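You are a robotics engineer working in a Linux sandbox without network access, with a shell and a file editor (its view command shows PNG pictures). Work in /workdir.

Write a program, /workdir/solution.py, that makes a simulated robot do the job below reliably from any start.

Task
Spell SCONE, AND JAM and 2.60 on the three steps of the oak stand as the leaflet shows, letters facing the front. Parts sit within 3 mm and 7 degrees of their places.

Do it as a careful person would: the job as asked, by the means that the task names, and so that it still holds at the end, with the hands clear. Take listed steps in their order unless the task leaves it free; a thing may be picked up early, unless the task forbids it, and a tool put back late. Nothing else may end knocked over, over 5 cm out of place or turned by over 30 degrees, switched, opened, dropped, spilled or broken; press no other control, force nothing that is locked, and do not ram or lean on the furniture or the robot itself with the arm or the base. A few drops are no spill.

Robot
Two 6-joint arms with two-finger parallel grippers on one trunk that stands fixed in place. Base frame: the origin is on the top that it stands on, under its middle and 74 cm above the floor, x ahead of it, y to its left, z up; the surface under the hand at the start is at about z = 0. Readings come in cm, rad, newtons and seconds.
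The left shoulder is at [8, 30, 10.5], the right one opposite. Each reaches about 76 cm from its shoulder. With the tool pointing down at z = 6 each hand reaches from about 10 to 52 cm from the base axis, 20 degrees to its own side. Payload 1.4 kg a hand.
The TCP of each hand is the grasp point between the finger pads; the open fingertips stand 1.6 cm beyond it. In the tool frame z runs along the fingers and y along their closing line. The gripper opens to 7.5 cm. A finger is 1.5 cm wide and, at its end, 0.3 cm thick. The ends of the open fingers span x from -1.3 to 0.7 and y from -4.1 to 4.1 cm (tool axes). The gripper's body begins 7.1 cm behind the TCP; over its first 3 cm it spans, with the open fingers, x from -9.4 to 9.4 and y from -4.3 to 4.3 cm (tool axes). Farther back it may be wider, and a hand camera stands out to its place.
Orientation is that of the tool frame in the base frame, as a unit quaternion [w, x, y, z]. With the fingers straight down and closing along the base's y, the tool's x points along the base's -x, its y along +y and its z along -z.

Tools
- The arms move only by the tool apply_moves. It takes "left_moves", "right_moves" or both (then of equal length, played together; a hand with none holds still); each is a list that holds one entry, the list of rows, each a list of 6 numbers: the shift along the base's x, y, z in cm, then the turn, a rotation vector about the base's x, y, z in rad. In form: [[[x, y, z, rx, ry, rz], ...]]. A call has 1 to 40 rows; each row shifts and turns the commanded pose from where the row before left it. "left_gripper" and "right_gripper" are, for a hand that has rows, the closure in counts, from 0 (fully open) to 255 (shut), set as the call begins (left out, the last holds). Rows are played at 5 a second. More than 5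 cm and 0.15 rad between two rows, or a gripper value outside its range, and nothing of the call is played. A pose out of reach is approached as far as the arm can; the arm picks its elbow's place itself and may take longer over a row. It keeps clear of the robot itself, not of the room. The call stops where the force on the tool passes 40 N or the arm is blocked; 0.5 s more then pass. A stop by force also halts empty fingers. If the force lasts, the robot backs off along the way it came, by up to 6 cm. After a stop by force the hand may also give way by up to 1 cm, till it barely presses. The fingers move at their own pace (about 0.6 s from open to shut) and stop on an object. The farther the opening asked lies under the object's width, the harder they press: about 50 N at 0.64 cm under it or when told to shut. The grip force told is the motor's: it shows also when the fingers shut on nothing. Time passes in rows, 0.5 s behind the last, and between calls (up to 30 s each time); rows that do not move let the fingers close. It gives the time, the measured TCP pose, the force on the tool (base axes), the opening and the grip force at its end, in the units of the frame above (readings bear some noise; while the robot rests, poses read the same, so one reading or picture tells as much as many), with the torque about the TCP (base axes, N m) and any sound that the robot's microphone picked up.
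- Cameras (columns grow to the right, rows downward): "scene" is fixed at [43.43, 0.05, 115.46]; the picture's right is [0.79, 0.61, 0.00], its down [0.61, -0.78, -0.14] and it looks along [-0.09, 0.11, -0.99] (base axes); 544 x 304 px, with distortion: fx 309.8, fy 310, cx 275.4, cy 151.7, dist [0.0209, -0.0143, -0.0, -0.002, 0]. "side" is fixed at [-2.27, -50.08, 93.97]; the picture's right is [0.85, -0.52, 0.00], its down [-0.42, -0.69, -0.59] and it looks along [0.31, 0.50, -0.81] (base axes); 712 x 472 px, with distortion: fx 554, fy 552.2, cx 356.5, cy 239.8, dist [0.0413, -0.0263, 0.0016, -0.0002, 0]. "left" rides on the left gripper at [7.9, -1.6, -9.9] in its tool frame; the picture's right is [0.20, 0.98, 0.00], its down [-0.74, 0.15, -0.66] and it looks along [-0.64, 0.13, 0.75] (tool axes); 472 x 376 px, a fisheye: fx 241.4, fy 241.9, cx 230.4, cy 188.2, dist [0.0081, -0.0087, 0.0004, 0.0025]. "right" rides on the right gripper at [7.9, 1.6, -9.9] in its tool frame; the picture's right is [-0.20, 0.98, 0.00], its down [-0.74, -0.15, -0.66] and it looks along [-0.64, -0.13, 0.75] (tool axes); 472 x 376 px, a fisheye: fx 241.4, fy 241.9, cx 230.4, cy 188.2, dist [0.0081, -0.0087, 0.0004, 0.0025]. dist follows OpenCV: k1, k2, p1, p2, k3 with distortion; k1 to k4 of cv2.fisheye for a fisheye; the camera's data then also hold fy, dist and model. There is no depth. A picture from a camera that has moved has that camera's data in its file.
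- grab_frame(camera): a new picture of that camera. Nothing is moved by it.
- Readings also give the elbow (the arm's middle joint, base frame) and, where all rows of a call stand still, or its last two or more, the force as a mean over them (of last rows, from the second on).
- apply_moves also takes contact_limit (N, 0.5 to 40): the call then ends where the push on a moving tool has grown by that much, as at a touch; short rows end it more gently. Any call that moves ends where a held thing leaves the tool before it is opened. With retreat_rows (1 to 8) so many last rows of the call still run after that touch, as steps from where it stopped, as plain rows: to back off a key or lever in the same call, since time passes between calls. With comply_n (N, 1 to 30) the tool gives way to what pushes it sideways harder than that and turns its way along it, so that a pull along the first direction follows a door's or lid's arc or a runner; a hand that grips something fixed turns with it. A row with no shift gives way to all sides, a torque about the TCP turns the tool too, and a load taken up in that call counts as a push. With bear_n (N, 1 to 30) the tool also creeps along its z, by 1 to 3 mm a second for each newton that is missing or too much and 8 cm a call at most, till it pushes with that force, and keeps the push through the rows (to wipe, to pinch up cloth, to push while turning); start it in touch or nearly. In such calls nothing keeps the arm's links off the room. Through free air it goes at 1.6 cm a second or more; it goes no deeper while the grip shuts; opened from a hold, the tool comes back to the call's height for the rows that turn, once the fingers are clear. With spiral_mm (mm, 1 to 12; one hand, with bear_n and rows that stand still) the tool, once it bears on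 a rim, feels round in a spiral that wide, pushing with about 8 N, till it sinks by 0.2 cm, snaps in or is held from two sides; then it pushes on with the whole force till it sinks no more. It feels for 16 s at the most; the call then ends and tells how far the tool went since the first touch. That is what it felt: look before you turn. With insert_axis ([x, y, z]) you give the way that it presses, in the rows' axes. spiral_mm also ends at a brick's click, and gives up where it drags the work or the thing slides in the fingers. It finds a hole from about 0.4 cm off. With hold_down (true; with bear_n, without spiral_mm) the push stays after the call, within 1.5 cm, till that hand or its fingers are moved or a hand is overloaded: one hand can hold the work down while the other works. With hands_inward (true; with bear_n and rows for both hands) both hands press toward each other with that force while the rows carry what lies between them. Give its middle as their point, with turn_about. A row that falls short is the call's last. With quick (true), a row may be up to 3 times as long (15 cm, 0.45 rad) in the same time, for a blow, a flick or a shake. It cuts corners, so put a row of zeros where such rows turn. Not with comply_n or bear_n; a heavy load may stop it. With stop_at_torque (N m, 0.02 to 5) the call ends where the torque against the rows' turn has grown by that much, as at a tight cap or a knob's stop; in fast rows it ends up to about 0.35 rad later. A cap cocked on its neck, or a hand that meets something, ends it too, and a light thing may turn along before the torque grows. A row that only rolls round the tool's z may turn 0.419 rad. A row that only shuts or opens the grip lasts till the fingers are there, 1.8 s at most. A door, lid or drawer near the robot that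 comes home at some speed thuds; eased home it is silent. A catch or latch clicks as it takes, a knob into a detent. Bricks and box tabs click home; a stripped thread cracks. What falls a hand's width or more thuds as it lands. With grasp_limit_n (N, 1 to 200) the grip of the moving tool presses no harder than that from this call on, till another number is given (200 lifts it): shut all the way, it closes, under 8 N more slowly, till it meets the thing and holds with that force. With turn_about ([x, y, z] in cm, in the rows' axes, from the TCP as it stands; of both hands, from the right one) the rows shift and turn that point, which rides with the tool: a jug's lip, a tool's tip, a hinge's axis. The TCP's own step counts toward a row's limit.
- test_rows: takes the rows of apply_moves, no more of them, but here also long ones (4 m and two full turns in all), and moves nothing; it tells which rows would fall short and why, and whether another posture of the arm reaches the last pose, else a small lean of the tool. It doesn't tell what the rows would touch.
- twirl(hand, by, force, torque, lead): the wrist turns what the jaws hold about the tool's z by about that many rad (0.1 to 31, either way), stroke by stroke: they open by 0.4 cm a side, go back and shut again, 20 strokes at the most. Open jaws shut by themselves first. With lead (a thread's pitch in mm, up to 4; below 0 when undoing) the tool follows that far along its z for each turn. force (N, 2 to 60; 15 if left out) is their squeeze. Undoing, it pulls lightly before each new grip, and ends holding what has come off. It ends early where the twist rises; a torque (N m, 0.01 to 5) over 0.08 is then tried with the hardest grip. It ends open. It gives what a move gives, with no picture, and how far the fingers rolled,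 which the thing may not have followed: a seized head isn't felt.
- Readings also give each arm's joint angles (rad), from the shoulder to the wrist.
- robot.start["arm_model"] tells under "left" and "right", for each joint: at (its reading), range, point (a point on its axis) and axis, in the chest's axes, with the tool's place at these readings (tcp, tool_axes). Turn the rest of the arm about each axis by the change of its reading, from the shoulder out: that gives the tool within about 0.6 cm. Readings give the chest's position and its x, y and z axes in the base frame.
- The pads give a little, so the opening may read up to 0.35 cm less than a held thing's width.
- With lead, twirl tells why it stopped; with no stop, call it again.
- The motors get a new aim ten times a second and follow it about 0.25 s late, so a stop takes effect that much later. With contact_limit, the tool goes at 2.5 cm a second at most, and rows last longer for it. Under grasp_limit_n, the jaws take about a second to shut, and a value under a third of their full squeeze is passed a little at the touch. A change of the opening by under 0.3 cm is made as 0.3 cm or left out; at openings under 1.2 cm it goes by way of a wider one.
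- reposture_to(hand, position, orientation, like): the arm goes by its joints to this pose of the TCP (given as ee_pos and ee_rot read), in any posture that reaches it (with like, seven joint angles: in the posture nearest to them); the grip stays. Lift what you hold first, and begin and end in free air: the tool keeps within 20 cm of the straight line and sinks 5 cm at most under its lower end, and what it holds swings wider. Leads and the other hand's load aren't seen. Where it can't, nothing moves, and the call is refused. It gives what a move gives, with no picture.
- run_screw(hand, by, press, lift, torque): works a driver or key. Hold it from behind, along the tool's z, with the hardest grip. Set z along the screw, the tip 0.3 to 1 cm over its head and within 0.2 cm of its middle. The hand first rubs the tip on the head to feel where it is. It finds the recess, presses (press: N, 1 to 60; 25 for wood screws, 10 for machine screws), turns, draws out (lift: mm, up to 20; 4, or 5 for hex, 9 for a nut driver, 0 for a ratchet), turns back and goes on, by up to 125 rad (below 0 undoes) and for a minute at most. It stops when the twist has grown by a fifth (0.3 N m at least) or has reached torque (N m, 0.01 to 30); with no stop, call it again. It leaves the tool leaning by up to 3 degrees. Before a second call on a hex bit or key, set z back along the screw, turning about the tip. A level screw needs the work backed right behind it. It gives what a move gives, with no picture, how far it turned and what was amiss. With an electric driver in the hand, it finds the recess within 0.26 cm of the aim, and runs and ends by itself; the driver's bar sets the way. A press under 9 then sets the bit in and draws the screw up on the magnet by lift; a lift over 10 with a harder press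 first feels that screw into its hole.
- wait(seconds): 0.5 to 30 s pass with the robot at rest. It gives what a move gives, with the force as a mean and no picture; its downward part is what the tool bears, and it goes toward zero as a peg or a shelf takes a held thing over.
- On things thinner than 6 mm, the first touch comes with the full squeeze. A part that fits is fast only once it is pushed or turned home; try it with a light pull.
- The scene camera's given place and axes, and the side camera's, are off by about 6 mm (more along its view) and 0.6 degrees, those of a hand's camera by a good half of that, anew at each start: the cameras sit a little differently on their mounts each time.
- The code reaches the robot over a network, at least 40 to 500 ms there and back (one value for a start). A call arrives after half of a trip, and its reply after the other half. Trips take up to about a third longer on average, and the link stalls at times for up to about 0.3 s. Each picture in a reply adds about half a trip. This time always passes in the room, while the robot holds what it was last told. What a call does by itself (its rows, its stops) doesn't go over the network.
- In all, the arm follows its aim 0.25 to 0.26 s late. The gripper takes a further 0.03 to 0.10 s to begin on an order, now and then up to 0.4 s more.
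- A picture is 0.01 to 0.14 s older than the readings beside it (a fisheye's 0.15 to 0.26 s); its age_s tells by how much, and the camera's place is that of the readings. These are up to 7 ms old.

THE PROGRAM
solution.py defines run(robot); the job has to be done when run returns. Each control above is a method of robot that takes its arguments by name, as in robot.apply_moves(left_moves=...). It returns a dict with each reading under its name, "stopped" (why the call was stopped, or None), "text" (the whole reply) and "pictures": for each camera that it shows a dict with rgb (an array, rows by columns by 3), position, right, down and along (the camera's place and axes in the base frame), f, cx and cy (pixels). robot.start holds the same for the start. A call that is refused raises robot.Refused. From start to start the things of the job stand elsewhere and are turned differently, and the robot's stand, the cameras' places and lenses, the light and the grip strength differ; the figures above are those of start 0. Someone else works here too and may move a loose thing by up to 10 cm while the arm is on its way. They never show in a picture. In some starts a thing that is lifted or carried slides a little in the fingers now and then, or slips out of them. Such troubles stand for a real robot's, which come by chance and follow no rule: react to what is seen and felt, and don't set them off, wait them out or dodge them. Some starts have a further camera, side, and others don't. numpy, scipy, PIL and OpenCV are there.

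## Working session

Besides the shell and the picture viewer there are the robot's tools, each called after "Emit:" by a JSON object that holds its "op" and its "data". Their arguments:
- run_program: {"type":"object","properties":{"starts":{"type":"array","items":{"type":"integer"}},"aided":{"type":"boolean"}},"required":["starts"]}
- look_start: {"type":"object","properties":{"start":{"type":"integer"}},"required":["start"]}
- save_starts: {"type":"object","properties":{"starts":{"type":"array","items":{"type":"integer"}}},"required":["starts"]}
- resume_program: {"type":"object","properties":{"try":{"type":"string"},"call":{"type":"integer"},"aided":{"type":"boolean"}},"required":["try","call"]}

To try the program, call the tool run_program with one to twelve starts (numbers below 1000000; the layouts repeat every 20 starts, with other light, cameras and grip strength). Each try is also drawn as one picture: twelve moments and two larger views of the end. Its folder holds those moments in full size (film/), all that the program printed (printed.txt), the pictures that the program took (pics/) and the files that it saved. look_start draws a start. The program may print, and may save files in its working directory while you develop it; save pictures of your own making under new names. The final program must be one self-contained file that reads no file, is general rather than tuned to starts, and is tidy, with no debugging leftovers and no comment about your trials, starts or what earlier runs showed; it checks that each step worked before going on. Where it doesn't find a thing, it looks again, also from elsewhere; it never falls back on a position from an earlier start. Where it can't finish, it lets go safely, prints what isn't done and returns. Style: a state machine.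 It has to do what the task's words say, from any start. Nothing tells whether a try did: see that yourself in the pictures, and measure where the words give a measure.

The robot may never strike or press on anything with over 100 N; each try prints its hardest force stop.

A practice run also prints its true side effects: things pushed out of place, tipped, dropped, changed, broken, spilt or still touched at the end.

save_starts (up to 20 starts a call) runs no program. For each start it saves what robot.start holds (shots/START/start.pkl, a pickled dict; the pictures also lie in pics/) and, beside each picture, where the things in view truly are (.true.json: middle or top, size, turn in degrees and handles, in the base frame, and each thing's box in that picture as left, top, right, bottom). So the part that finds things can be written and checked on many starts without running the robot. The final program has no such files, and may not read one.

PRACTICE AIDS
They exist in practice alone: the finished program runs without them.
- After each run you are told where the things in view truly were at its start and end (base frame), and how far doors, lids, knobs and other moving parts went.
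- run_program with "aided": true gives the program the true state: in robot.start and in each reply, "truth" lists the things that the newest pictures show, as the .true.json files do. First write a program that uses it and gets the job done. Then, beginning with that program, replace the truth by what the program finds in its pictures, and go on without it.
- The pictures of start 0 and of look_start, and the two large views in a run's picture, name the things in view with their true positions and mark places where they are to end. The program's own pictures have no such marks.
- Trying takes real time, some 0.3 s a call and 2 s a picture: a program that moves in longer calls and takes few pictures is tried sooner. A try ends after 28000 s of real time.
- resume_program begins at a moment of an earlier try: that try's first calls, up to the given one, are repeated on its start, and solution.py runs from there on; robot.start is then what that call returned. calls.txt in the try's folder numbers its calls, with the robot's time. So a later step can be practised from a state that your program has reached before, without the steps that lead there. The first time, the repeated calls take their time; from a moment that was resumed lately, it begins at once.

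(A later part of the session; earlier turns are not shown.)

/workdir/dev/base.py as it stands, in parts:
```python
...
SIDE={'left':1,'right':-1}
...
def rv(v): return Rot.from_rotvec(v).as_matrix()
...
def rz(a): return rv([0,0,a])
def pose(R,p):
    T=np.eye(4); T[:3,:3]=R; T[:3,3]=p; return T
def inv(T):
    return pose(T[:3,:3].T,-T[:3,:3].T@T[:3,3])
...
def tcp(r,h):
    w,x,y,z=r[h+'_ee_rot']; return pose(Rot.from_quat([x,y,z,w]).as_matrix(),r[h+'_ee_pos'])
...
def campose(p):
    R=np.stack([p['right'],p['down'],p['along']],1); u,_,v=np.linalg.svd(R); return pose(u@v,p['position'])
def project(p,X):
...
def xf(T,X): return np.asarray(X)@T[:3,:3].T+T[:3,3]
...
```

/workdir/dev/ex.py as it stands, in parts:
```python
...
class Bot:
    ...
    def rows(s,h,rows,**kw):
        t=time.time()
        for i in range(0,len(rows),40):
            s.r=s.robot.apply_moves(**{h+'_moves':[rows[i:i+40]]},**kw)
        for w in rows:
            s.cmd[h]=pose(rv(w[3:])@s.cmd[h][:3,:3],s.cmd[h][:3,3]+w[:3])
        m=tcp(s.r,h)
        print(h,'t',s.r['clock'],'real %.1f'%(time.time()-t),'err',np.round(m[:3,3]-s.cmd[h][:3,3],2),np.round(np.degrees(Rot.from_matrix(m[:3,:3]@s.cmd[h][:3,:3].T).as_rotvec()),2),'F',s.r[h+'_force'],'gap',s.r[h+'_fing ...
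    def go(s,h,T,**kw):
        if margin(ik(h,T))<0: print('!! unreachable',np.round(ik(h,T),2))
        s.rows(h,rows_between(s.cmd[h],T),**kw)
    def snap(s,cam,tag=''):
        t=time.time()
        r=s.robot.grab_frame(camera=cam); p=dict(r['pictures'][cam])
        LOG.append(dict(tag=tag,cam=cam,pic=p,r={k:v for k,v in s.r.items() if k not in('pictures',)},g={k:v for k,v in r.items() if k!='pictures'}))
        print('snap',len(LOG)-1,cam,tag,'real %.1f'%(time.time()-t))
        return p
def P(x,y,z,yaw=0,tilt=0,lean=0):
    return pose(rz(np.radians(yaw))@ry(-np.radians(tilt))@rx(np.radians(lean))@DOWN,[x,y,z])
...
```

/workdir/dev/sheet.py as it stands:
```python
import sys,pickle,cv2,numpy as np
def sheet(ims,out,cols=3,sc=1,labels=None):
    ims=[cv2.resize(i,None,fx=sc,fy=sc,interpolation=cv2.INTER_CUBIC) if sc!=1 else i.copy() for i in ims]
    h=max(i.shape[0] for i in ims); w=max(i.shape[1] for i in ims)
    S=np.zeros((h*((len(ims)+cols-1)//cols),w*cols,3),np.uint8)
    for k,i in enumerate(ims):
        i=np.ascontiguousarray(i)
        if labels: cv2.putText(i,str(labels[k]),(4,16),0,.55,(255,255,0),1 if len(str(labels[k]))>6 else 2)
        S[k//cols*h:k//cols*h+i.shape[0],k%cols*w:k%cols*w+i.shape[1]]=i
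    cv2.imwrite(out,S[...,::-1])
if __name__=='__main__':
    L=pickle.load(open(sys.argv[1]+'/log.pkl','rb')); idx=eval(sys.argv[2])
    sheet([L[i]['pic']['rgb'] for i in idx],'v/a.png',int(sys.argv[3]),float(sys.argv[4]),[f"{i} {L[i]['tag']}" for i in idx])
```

View /workdir/v/a.png

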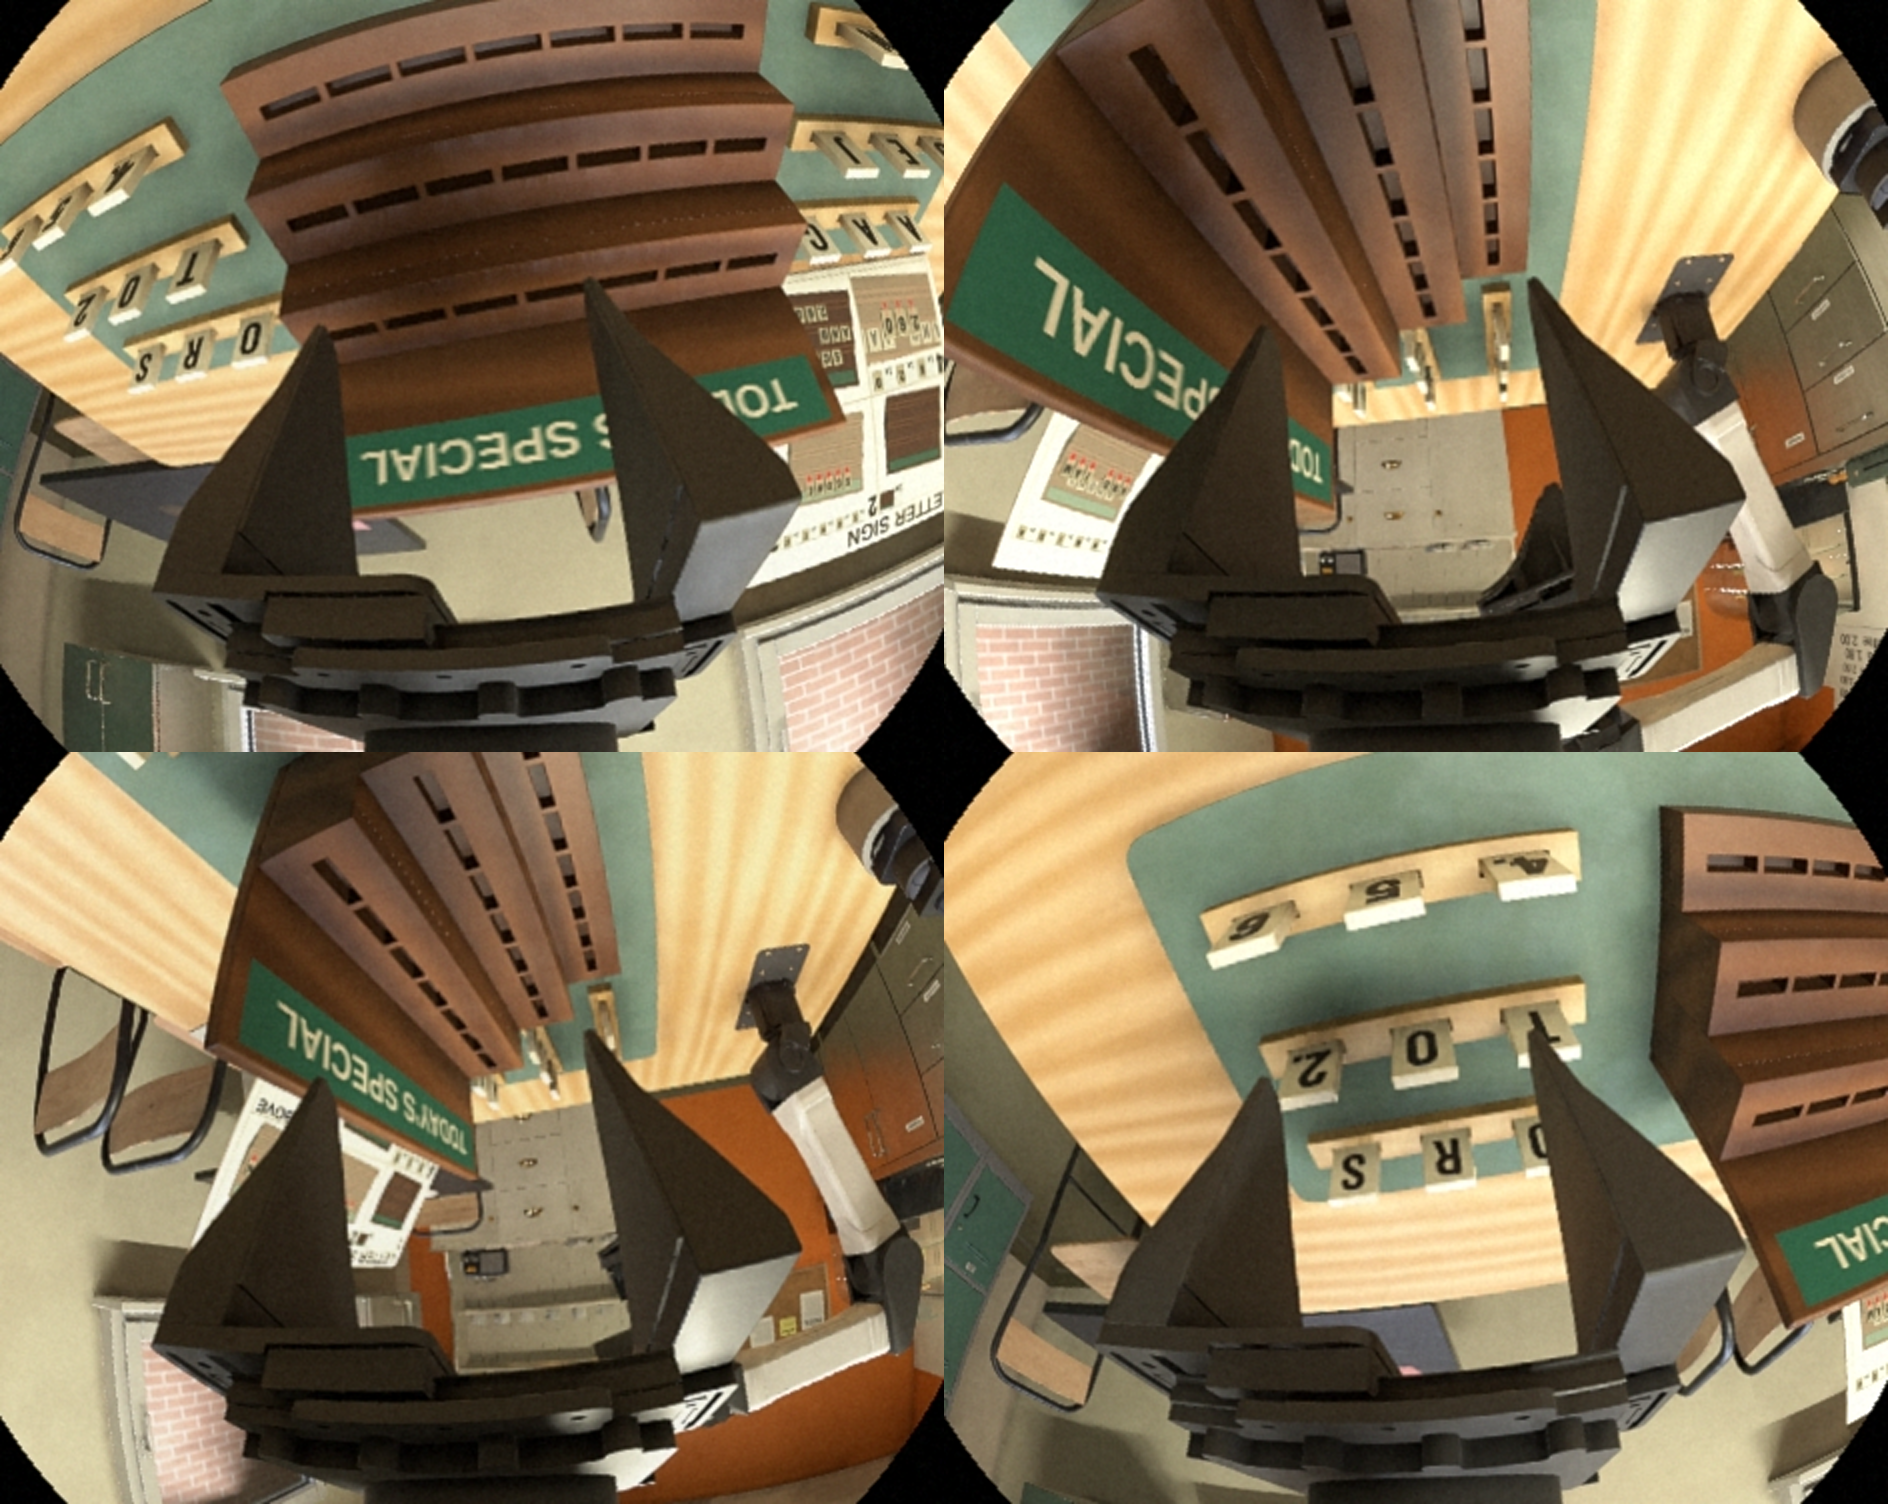

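```bash
cd /workdir; cat > dev/g1.py <<'E'
import sys; sys.path.insert(0,'dev')
from base import *
from scipy.optimize import least_squares
np.set_printoptions(precision=3,suppress=True)
L=pickle.load(open('runs/003_start1/log.pkl','rb'))
S=pose(rz(-np.pi/2),[34,0,1])
def pt(g,k):
    d,h1,h2,h3,pit,sy=g; H=[h1,h2,h3]
    if k[0]=='f': return [14.5*k[2],-8.3+d*k[1],H[k[1]]]
    if k[0]=='b': return [14.5*k[2],-8.3+d*(k[1]+1),H[k[1]]]
    if k[0]=='s': return [pit*k[2],-8.3+d*k[1]+sy,H[k[1]]]
    if k[0]=='t': return [14.5*k[2],-8.3+3*d,19.6]
obs={9:((0,0),{('f',0,1):(220,85),('b',0,1):(260,158),('b',0,-1):(760,72),('f',1,1):(246,197),('b',1,1):(286,264),('f',1,-1):(794,104),('b',1,-1):(777,178),('f',2,1):(280,315),('f',2,-1):(804,222),('b',2,-1):(783,286),('t',0,-1):(845,418),
 ('s',0,3):(290,103),('s',0,0):(506,48),('s',0,-3):(717,31),('s',1,3):(317,219),('s',1,0):(535,166),('s',1,-3):(740,145),('s',2,-3):(752,262),('s',2,1):(485,307)}),
 12:((0,752),{('f',2,1):(354,816),('b',2,1):(261,865),('t',0,1):(213,1049),('t',0,-1):(476,1178),('f',0,-1):(620,973),('f',1,-1):(571,1017),('f',2,-1):(520,1065),('s',2,3):(335,880),('s',1,3):(432,800)}),
 5:((944,752),{('f',0,1):(1682,811),('b',0,1):(1684,910),('f',1,1):(1721,940),('b',1,1):(1710,1034),('f',2,1):(1740,1074),('b',2,1):(1722,1160),('t',0,1):(1790,1322),('s',0,3):(1733,863),('s',1,3):(1763,987),('s',2,3):(1778,1115)})}
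def res(x):
    o=[]
    for n,(i,(off,ob)) in enumerate(obs.items()):
        p=L[i]['pic']; C=campose(p)@pose(rv(x[6+6*n:9+6*n]),x[9+6*n:12+6*n])
        for k,uv in ob.items(): o+=list(project(p,xf(inv(C)@S,pt(x[:6],k)))-((np.array(uv)-off)/2-.25))
    return np.array(o)
r=least_squares(res,np.r_[5.2,3,7,11,3.8,2.5,np.zeros(18)],loss='soft_l1')
print(r.x[:6],r.x[6:].reshape(-1,6)*[57.3,57.3,57.3,1,1,1],r.fun.std())
E
python3 dev/g1.py
```

```text
[ 5.232  2.528  6.37  10.12   3.836  2.715] [[-2.263  0.42   1.511  0.806 -0.423 -0.429]
 [-2.7   -0.044 -1.922  0.516 -0.329  0.229]
 [-1.771 -3.374 -0.617  1.312  0.623 -0.572]] 0.8110605832089323
```

```bash
cd /workdir; cat > dev/e2.py <<'E'
def body(b):
    Z=[[0.]*6]*4
    b.go('left',P(25,22,22,0,20)); 
    for g in (0,128,200,255):
        b.rows('left',Z,left_gripper=g); b.snap('left',f'g{g}')
    b.go('right',P(25,-22,22,0,20)); 
    for g in (0,128,200,255):
        b.rows('right',Z,right_gripper=g); b.snap('right',f'g{g}')
    b.rows('right',Z,right_gripper=200)
    b.rows('left',Z,left_gripper=200)
    b.go('left',P(28,16,30,-70,40)); 
    b.go('left',P(28,12,32,-80,45)); 
    b.go('right',P(30,-14,20,0,10)); b.snap('left'); b.snap('side'); 
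    b.go('right',P(30,-14,20,40,10)); b.snap('left')
    b.go('right',P(30,-14,20,90,10)); b.snap('left')
    b.go('right',P(30,-14,20,0,10)); 
    b.go('right',P(26,-17,17,-40,0)); b.snap('left')
    b.go('left',P(28,12,26,-90,25)); b.snap('left')
    b.go('right',P(26,-14,17,0,0)); b.snap('left')
    b.go('right',P(28,-14,17,90,0)); b.snap('left')
    b.rows('right',Z,right_gripper=0); b.snap('left')
E
cat dev/base.py dev/ex.py dev/e2.py > solution.py
```

```text
(no output)
```

Emit:
{"op": "run_program", "data": {"starts": [1]}}

```text
start 1: the program ran to its end; ended at 55 s after 40 calls; force stops 0; side effects: none; picture: runs/004_start1/film.png
truly, at the start (base frame, cm): oak letter stand middle [34.0, 0.0, 10.8], turned -90.0 degrees; letter a tile middle [45.0, 35.2, 3.8], turned -90.0 degrees; letter a tile middle [45.0, 29.0, 3.8], turned -90.0 degrees; letter c tile middle [45.0, 22.8, 3.8], turned -90.0 degrees; letter d tile middle [36.5, 35.2, 3.8], turned -90.0 degrees; letter e tile middle [36.5, 29.0, 3.8], turned -90.0 degrees; letter j tile middle [36.5, 22.8, 3.8], turned -90.0 degrees; letter m tile middle [28.0, 35.2, 3.8], turned -90.0 degrees; letter n tile middle [28.0, 29.0, 3.8], turned -90.0 degrees; letter n tile middle [28.0, 22.8, 3.8], turned -90.0 degrees; letter o tile middle [45.0, -22.8, 3.8], turned -90.0 degrees; letter s tile middle [45.0, -35.2, 3.8], turned -90.0 degrees; figure nought tile middle [36.5, -29.0, 3.8], turned -90.0 degrees; figure two tile middle [36.5, -35.2, 3.8], turned -90.0 degrees; figure six tile middle [28.0, -35.2, 3.8], turned -90.0 degrees; letter r tile middle [45.0, -29.0, 3.8], turned -90.0 degrees
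truly, at the end (base frame, cm): oak letter stand middle [34.0, 0.0, 10.8], turned -90.0 degrees; letter a tile middle [45.0, 35.2, 3.8], turned -90.0 degrees; letter a tile middle [45.0, 29.0, 3.8], turned -90.0 degrees; letter c tile middle [45.0, 22.8, 3.8], turned -90.0 degrees; letter d tile middle [36.5, 35.2, 3.8], turned -90.0 degrees; letter e tile middle [36.5, 29.0, 3.8], turned -90.0 degrees; letter j tile middle [36.5, 22.8, 3.8], turned -90.0 degrees; letter m tile middle [28.0, 35.2, 3.8], turned -90.0 degrees; letter n tile middle [28.0, 29.0, 3.8], turned -90.0 degrees; letter n tile middle [28.0, 22.8, 3.8], turned -90.0 degrees; letter o tile middle [45.0, -22.8, 3.8], turned -90.0 degrees; letter s tile middle [45.0, -35.2, 3.8], turned -90.0 degrees; figure nought tile middle [36.5, -29.0, 3.8], turned -90.0 degrees; figure two tile middle [36.5, -35.2, 3.8], turned -90.0 degrees; figure six tile middle [28.0, -35.2, 3.8], turned -90.0 degrees; figure four tile middle [28.0, -22.8, 3.8], turned -90.0 degrees
 g128 real 1.8
left t 8.3 real 2.4 err [ 0.06 -0.03  0.05] [-0.21 -0.15 -0.15] F [0.6, 0.2, 0.4] gap 1.6 None []
snap 2 left g200 real 1.4
left t 10.7 real 2.5 err [ 0.15 -0.01  0.04] [ 0.15 -0.04 -0.21] F [0.0, -0.5, -0.5] gap 0.0 None []
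snap 3 left g255 real 1.4
right t 13.1 real 2.8 err [-0.02 -0.13 -0.29] [ 0.05 -0.04  0.36] F [0.7, -0.4, -0.9] gap 7.49 None []
right t 14.7 real 2.1 err [-0.02 -0.12 -0.28] [ 0.03 -0.04  0.47] F [0.2, 0.6, -0.8] gap 7.49 None []
snap 4 right g0 real 1.5
right t 17.1 real 2.3 err [-0.07 -0.13 -0.26] [ 0.23 -0.04  0.04] F [0.2, -0.6, 0.6] gap 3.71 None []
snap 5 right g128 real 1.9
right t 19.5 real 2.5 err [-0.08 -0.22 -0.24] [ 0.21 -0.04  0.15] F [0.6, 1.0, -0.1] gap 1.6 None []
snap 6 right g200 real 1.2
right t 21.9 real 1.9 err [-0.08 -0.21 -0.24] [ 0.21 -0.04  0.15] F [0.1, 0.6, 0.4] gap 0.0 None []
snap 7 right g255 real 1.0
right t 24.2 real 2.0 err [-0.08 -0.2  -0.24] [ 0.21 -0.04  0.15] F [-0.2, 0.3, 0.1] gap 1.6 None []
left t 26.1 real 1.7 err [ 0.13 -0.01  0.04] [ 0.15 -0.04 -0.21] F [-0.5, -0.1, 0.0] gap 1.6 None []
left t 29.1 real 2.7 err [0.14 0.06 0.01] [-0.05 -0.15  0.33] F [-2.4, 0.4, -1.3] gap 1.6 None []
left t 30.4 real 1.5 err [ 0.08  0.04 -0.03] [-0.02  0.11  0.23] F [-1.0, 0.0, -1.5] gap 1.6 None []
right t 31.9 real 1.4 err [ 0.07 -0.04 -0.05] [ 0.09 -0.44  0.24] F [-0.4, -0.9, -1.8] gap 1.6 None []
snap 8 left  real 1.3
snap 9 side  real 1.7
right t 34.8 real 1.9 err [-0.03 -0.06  0.  ] [-0.18 -0.07 -0.24] F [0.1, -0.4, 0.2] gap 1.6 None []
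snap 10 left  real 1.3
!! unreachable [ 0.63  0.11  1.39  1.54  1.43 -0.93]
right t 37.9 real 2.6 err [ 0.03 -0.1  -0.14] [ 0.14 -0.22 -0.26] F [0.8, 0.6, -0.3] gap 1.6 None []
snap 11 left  real 1.1
right t 41.7 real 3.3 err [ 0.03  0.11 -0.07] [0.   0.02 0.  ] F [0.2, -0.1, 0.8] gap 1.6 None []
right t 43.8 real 2.3 err [0.02 0.05 0.13] [-0.29 -0.14 -0.13] F [-0.1, 0.4, 0.8] gap 1.6 None []
snap 12 left  real 1.1
!! unreachable [ 0.6   0.05  1.21  1.63  1.21 -0.93]
left t 45.4 real 1.2 err [-0.01 -0.05  4.82] [-17.03  -1.74   8.72] F [0.6, 0.1, -0.3] gap 1.6 None []
snap 13 left  real 1.1
right t 47.9 real 2.0 err [-0.02 -0.03 -0.1 ] [-0.11  0.   -0.23] F [-1.2, -0.8, -0.7] gap 1.6 None []
snap 14 left  real 1.3
right t 51.8 real 3.3 err [ 0.02  0.07 -0.08] [-0.08 -0.08 -0.16] F [1.3, 0.5, 0.6] gap 1.6 None []
snap 15 left  real 1.2
right t 54.4 real 2.0 err [0.05 0.04 0.  ] [-0.08 -0.08 -0.16] F [-1.2, -1.0, -1.2] gap 7.46 None []
snap 16 left  real 1.4
```

```bash
cd /workdir; python3 dev/sheet.py runs/004_start1 "[0,1,2,3,4,7,8,10,11,14,15,16]" 4 1
```

```text
(no output)
```

View /workdir/v/a.png

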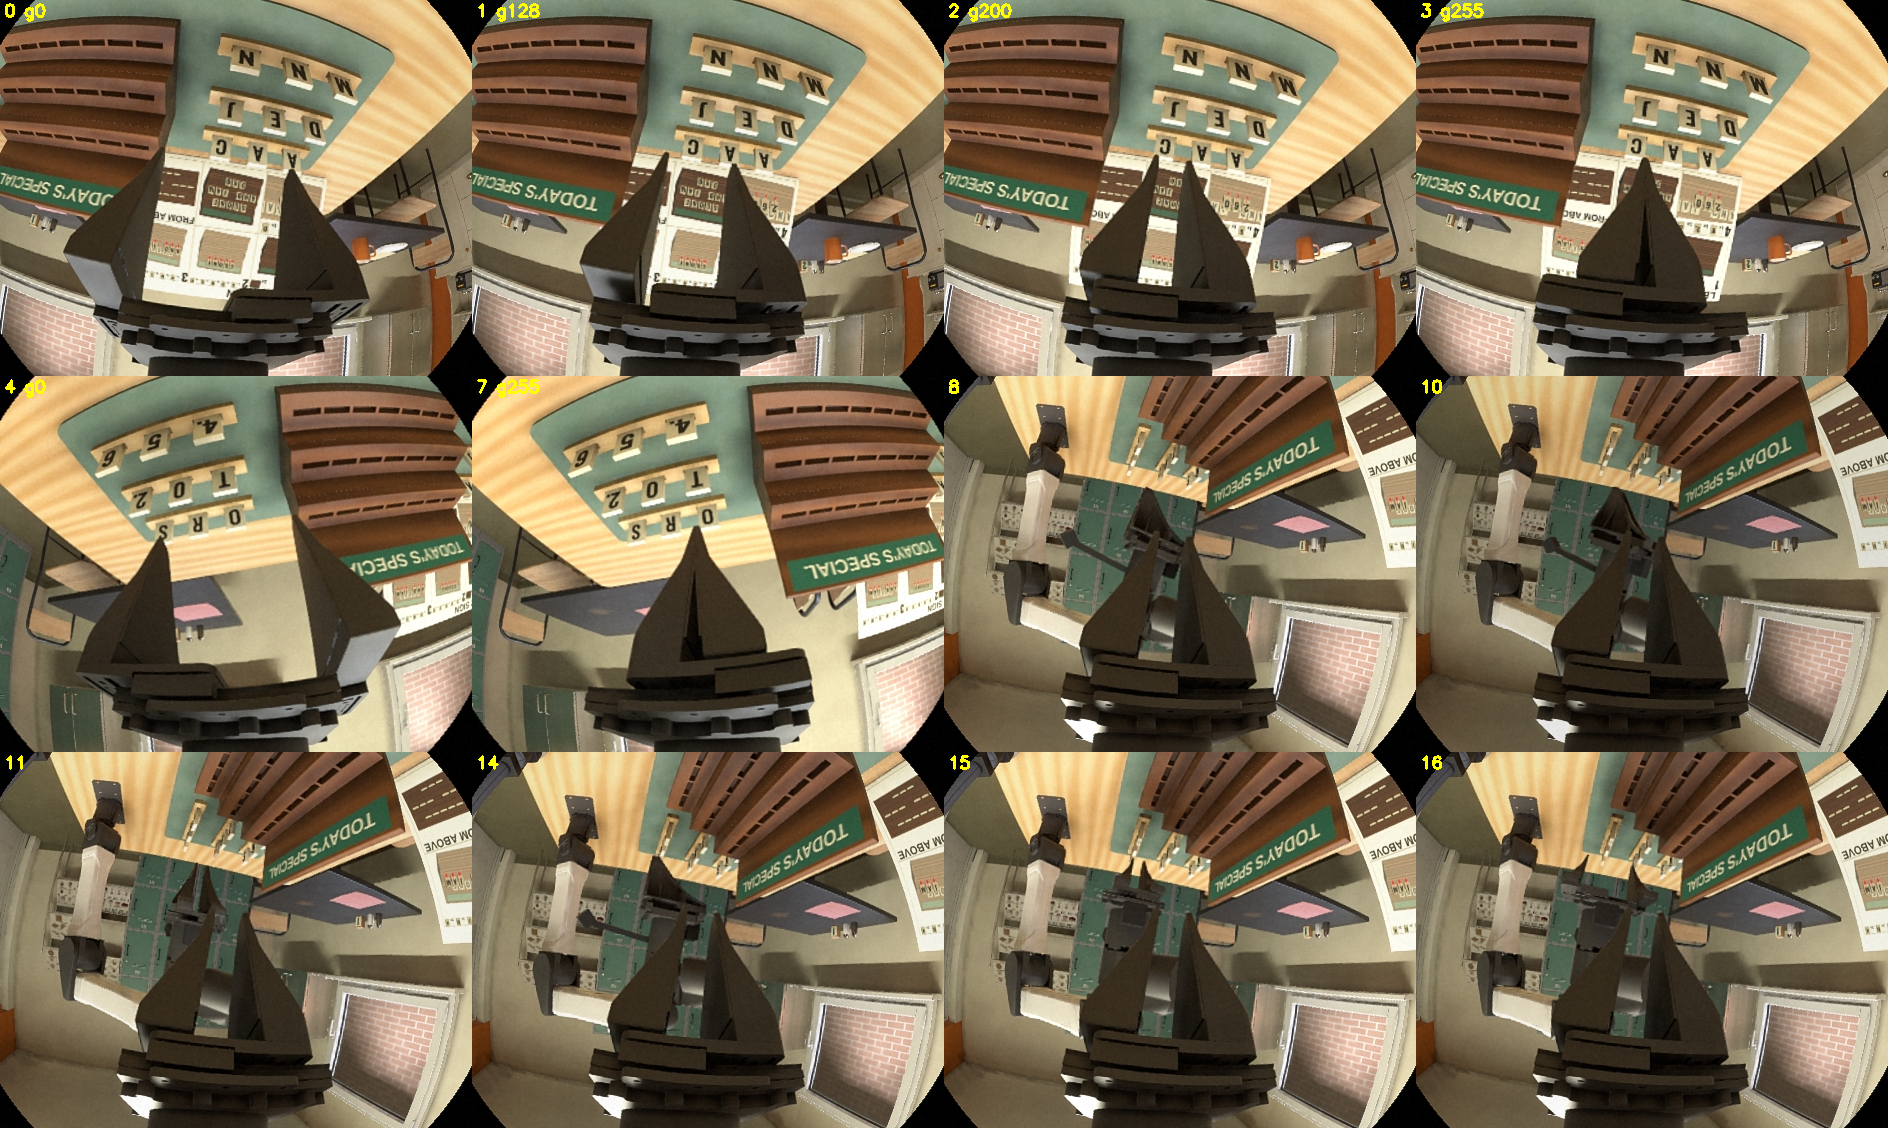

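```bash
cd /workdir; python3 -c "
import pickle,cv2,numpy as np,sys
sys.path.insert(0,'dev'); from sheet import sheet
from base import *
L=pickle.load(open('runs/004_start1/log.pkl','rb'))
g=lambda a:(255*(a/255.)**.55).astype('uint8')
def ortho(p,T,ax,val):
    # resample picture on a plane of the tool frame; 25 px per cm
    u,v=np.meshgrid(np.arange(-12,12,.04),np.arange(-20,4,.04))
    X=np.stack([u,0*u+val,v],-1) if ax=='y' else np.stack([0*u+val,u,v],-1)
    uv=project(p,xf(inv(campose(p))@T,X)).astype('float32')
    im=g(cv2.remap(p['rgb'],uv[...,0],uv[...,1],cv2.INTER_CUBIC))
    for k in range(0,600,50): im[k,::3]=(255,255,0); im[::3,k]=(255,255,0)
    im[500]=(255,0,0); im[:,300]=(255,0,0)
    return im
ims=[ortho(L[i]['pic'],tcp(L[i]['r'],'right'),a,v) for i,a,v in [(14,'y',0),(15,'x',0),(16,'x',0)]]
best=[]
for s in range(20):
  st=pickle.load(open(f'shots/{s}/start.pkl','rb')); p=st['pictures']['side']
  for h in SIDE:
    c=xf(inv(tcp(st,h)),p['position']); d=np.linalg.norm(c); best.append((s,h,round(p['f']/d,1),np.round(c/d,2)))
for b in best:
  if b[2]>6: print(b)
st=pickle.load(open(f'shots/8/start.pkl','rb')); ims.append(ortho(st['pictures']['side'],tcp(st,'left'),'y',0))
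st=pickle.load(open(f'shots/10/start.pkl','rb')); ims.append(ortho(st['pictures']['side'],tcp(st,'right'),'y',0));ims.append(ortho(st['pictures']['side'],tcp(st,'right'),'x',0))
sheet(ims,'v/a.png',3,1)
"
```

```text
(4, 'left', np.float64(8.1), array([ 0.38,  0.85, -0.35]))
(6, 'left', np.float64(7.0), array([ 0.68,  0.59, -0.43]))
(7, 'right', np.float64(7.1), array([ 0.86, -0.37, -0.35]))
(10, 'right', np.float64(7.9), array([ 0.72, -0.45, -0.53]))
(11, 'left', np.float64(7.3), array([ 0.74,  0.61, -0.29]))
(13, 'right', np.float64(7.1), array([ 0.82, -0.36, -0.45]))
```

View /workdir/v/a.png

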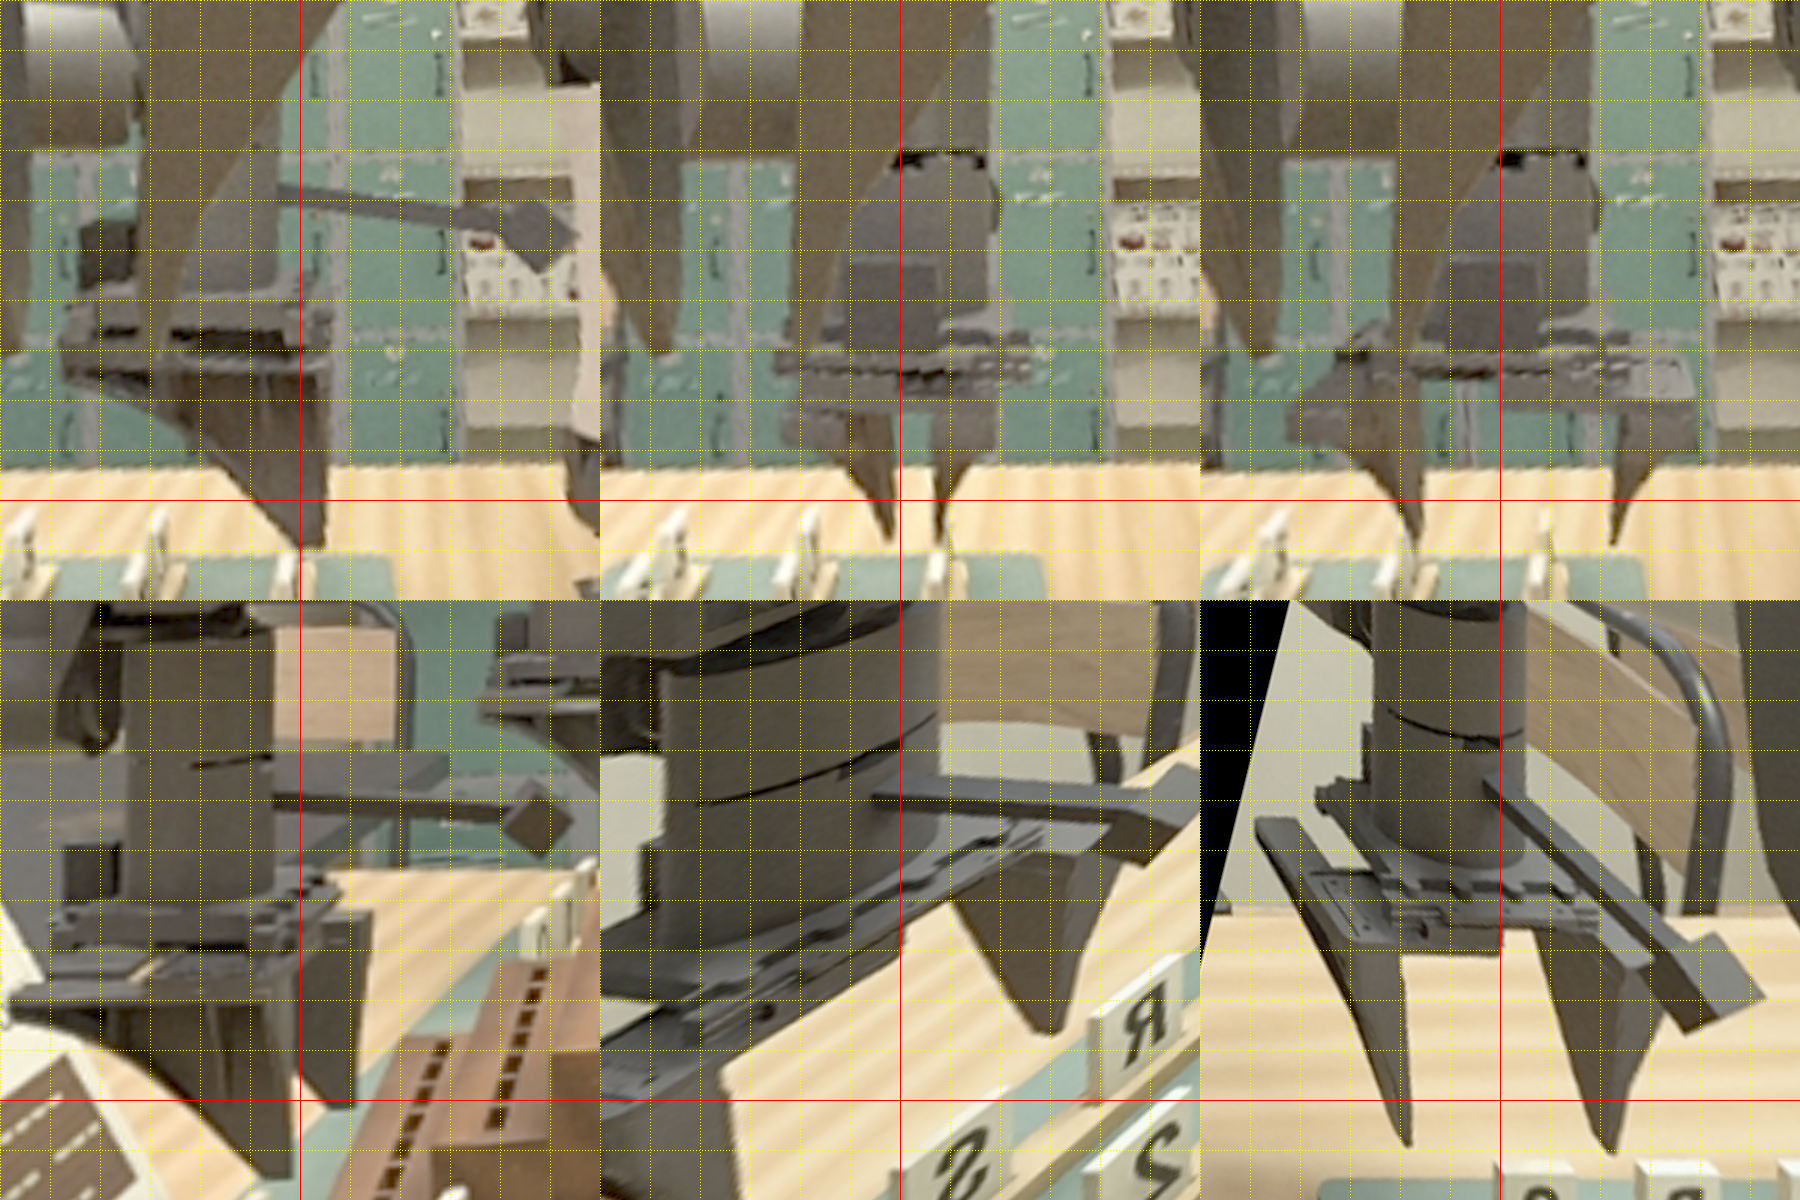

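```bash
cd /workdir; python3 -c "
import pickle,cv2,numpy as np,sys
sys.path.insert(0,'dev'); from sheet import sheet
from base import *
L=pickle.load(open('runs/004_start1/log.pkl','rb'))
g=lambda a:(255*(a/255.)**.5).astype('uint8')
def ortho(p,T,val):
    u,v=np.meshgrid(np.arange(-9,9,.02),np.arange(-9,3,.02))
    X=np.stack([0*u+val,u,v],-1)
    uv=project(p,xf(inv(campose(p))@T,X)).astype('float32')
    im=g(cv2.remap(p['rgb'],uv[...,0],uv[...,1],cv2.INTER_CUBIC))
    for k in range(0,600,50): im[k,::3]=(255,255,0)
    for k in range(0,900,50): im[::3,k]=(255,255,0)
    im[450]=(255,0,0); im[:,450]=(255,0,0)
    return im
sheet([ortho(L[i]['pic'],tcp(L[i]['r'],L[i]['cam']),.5) for i in [0,3,4,7]],'v/a.png',2,1)
"
```

```text
(no output)
```

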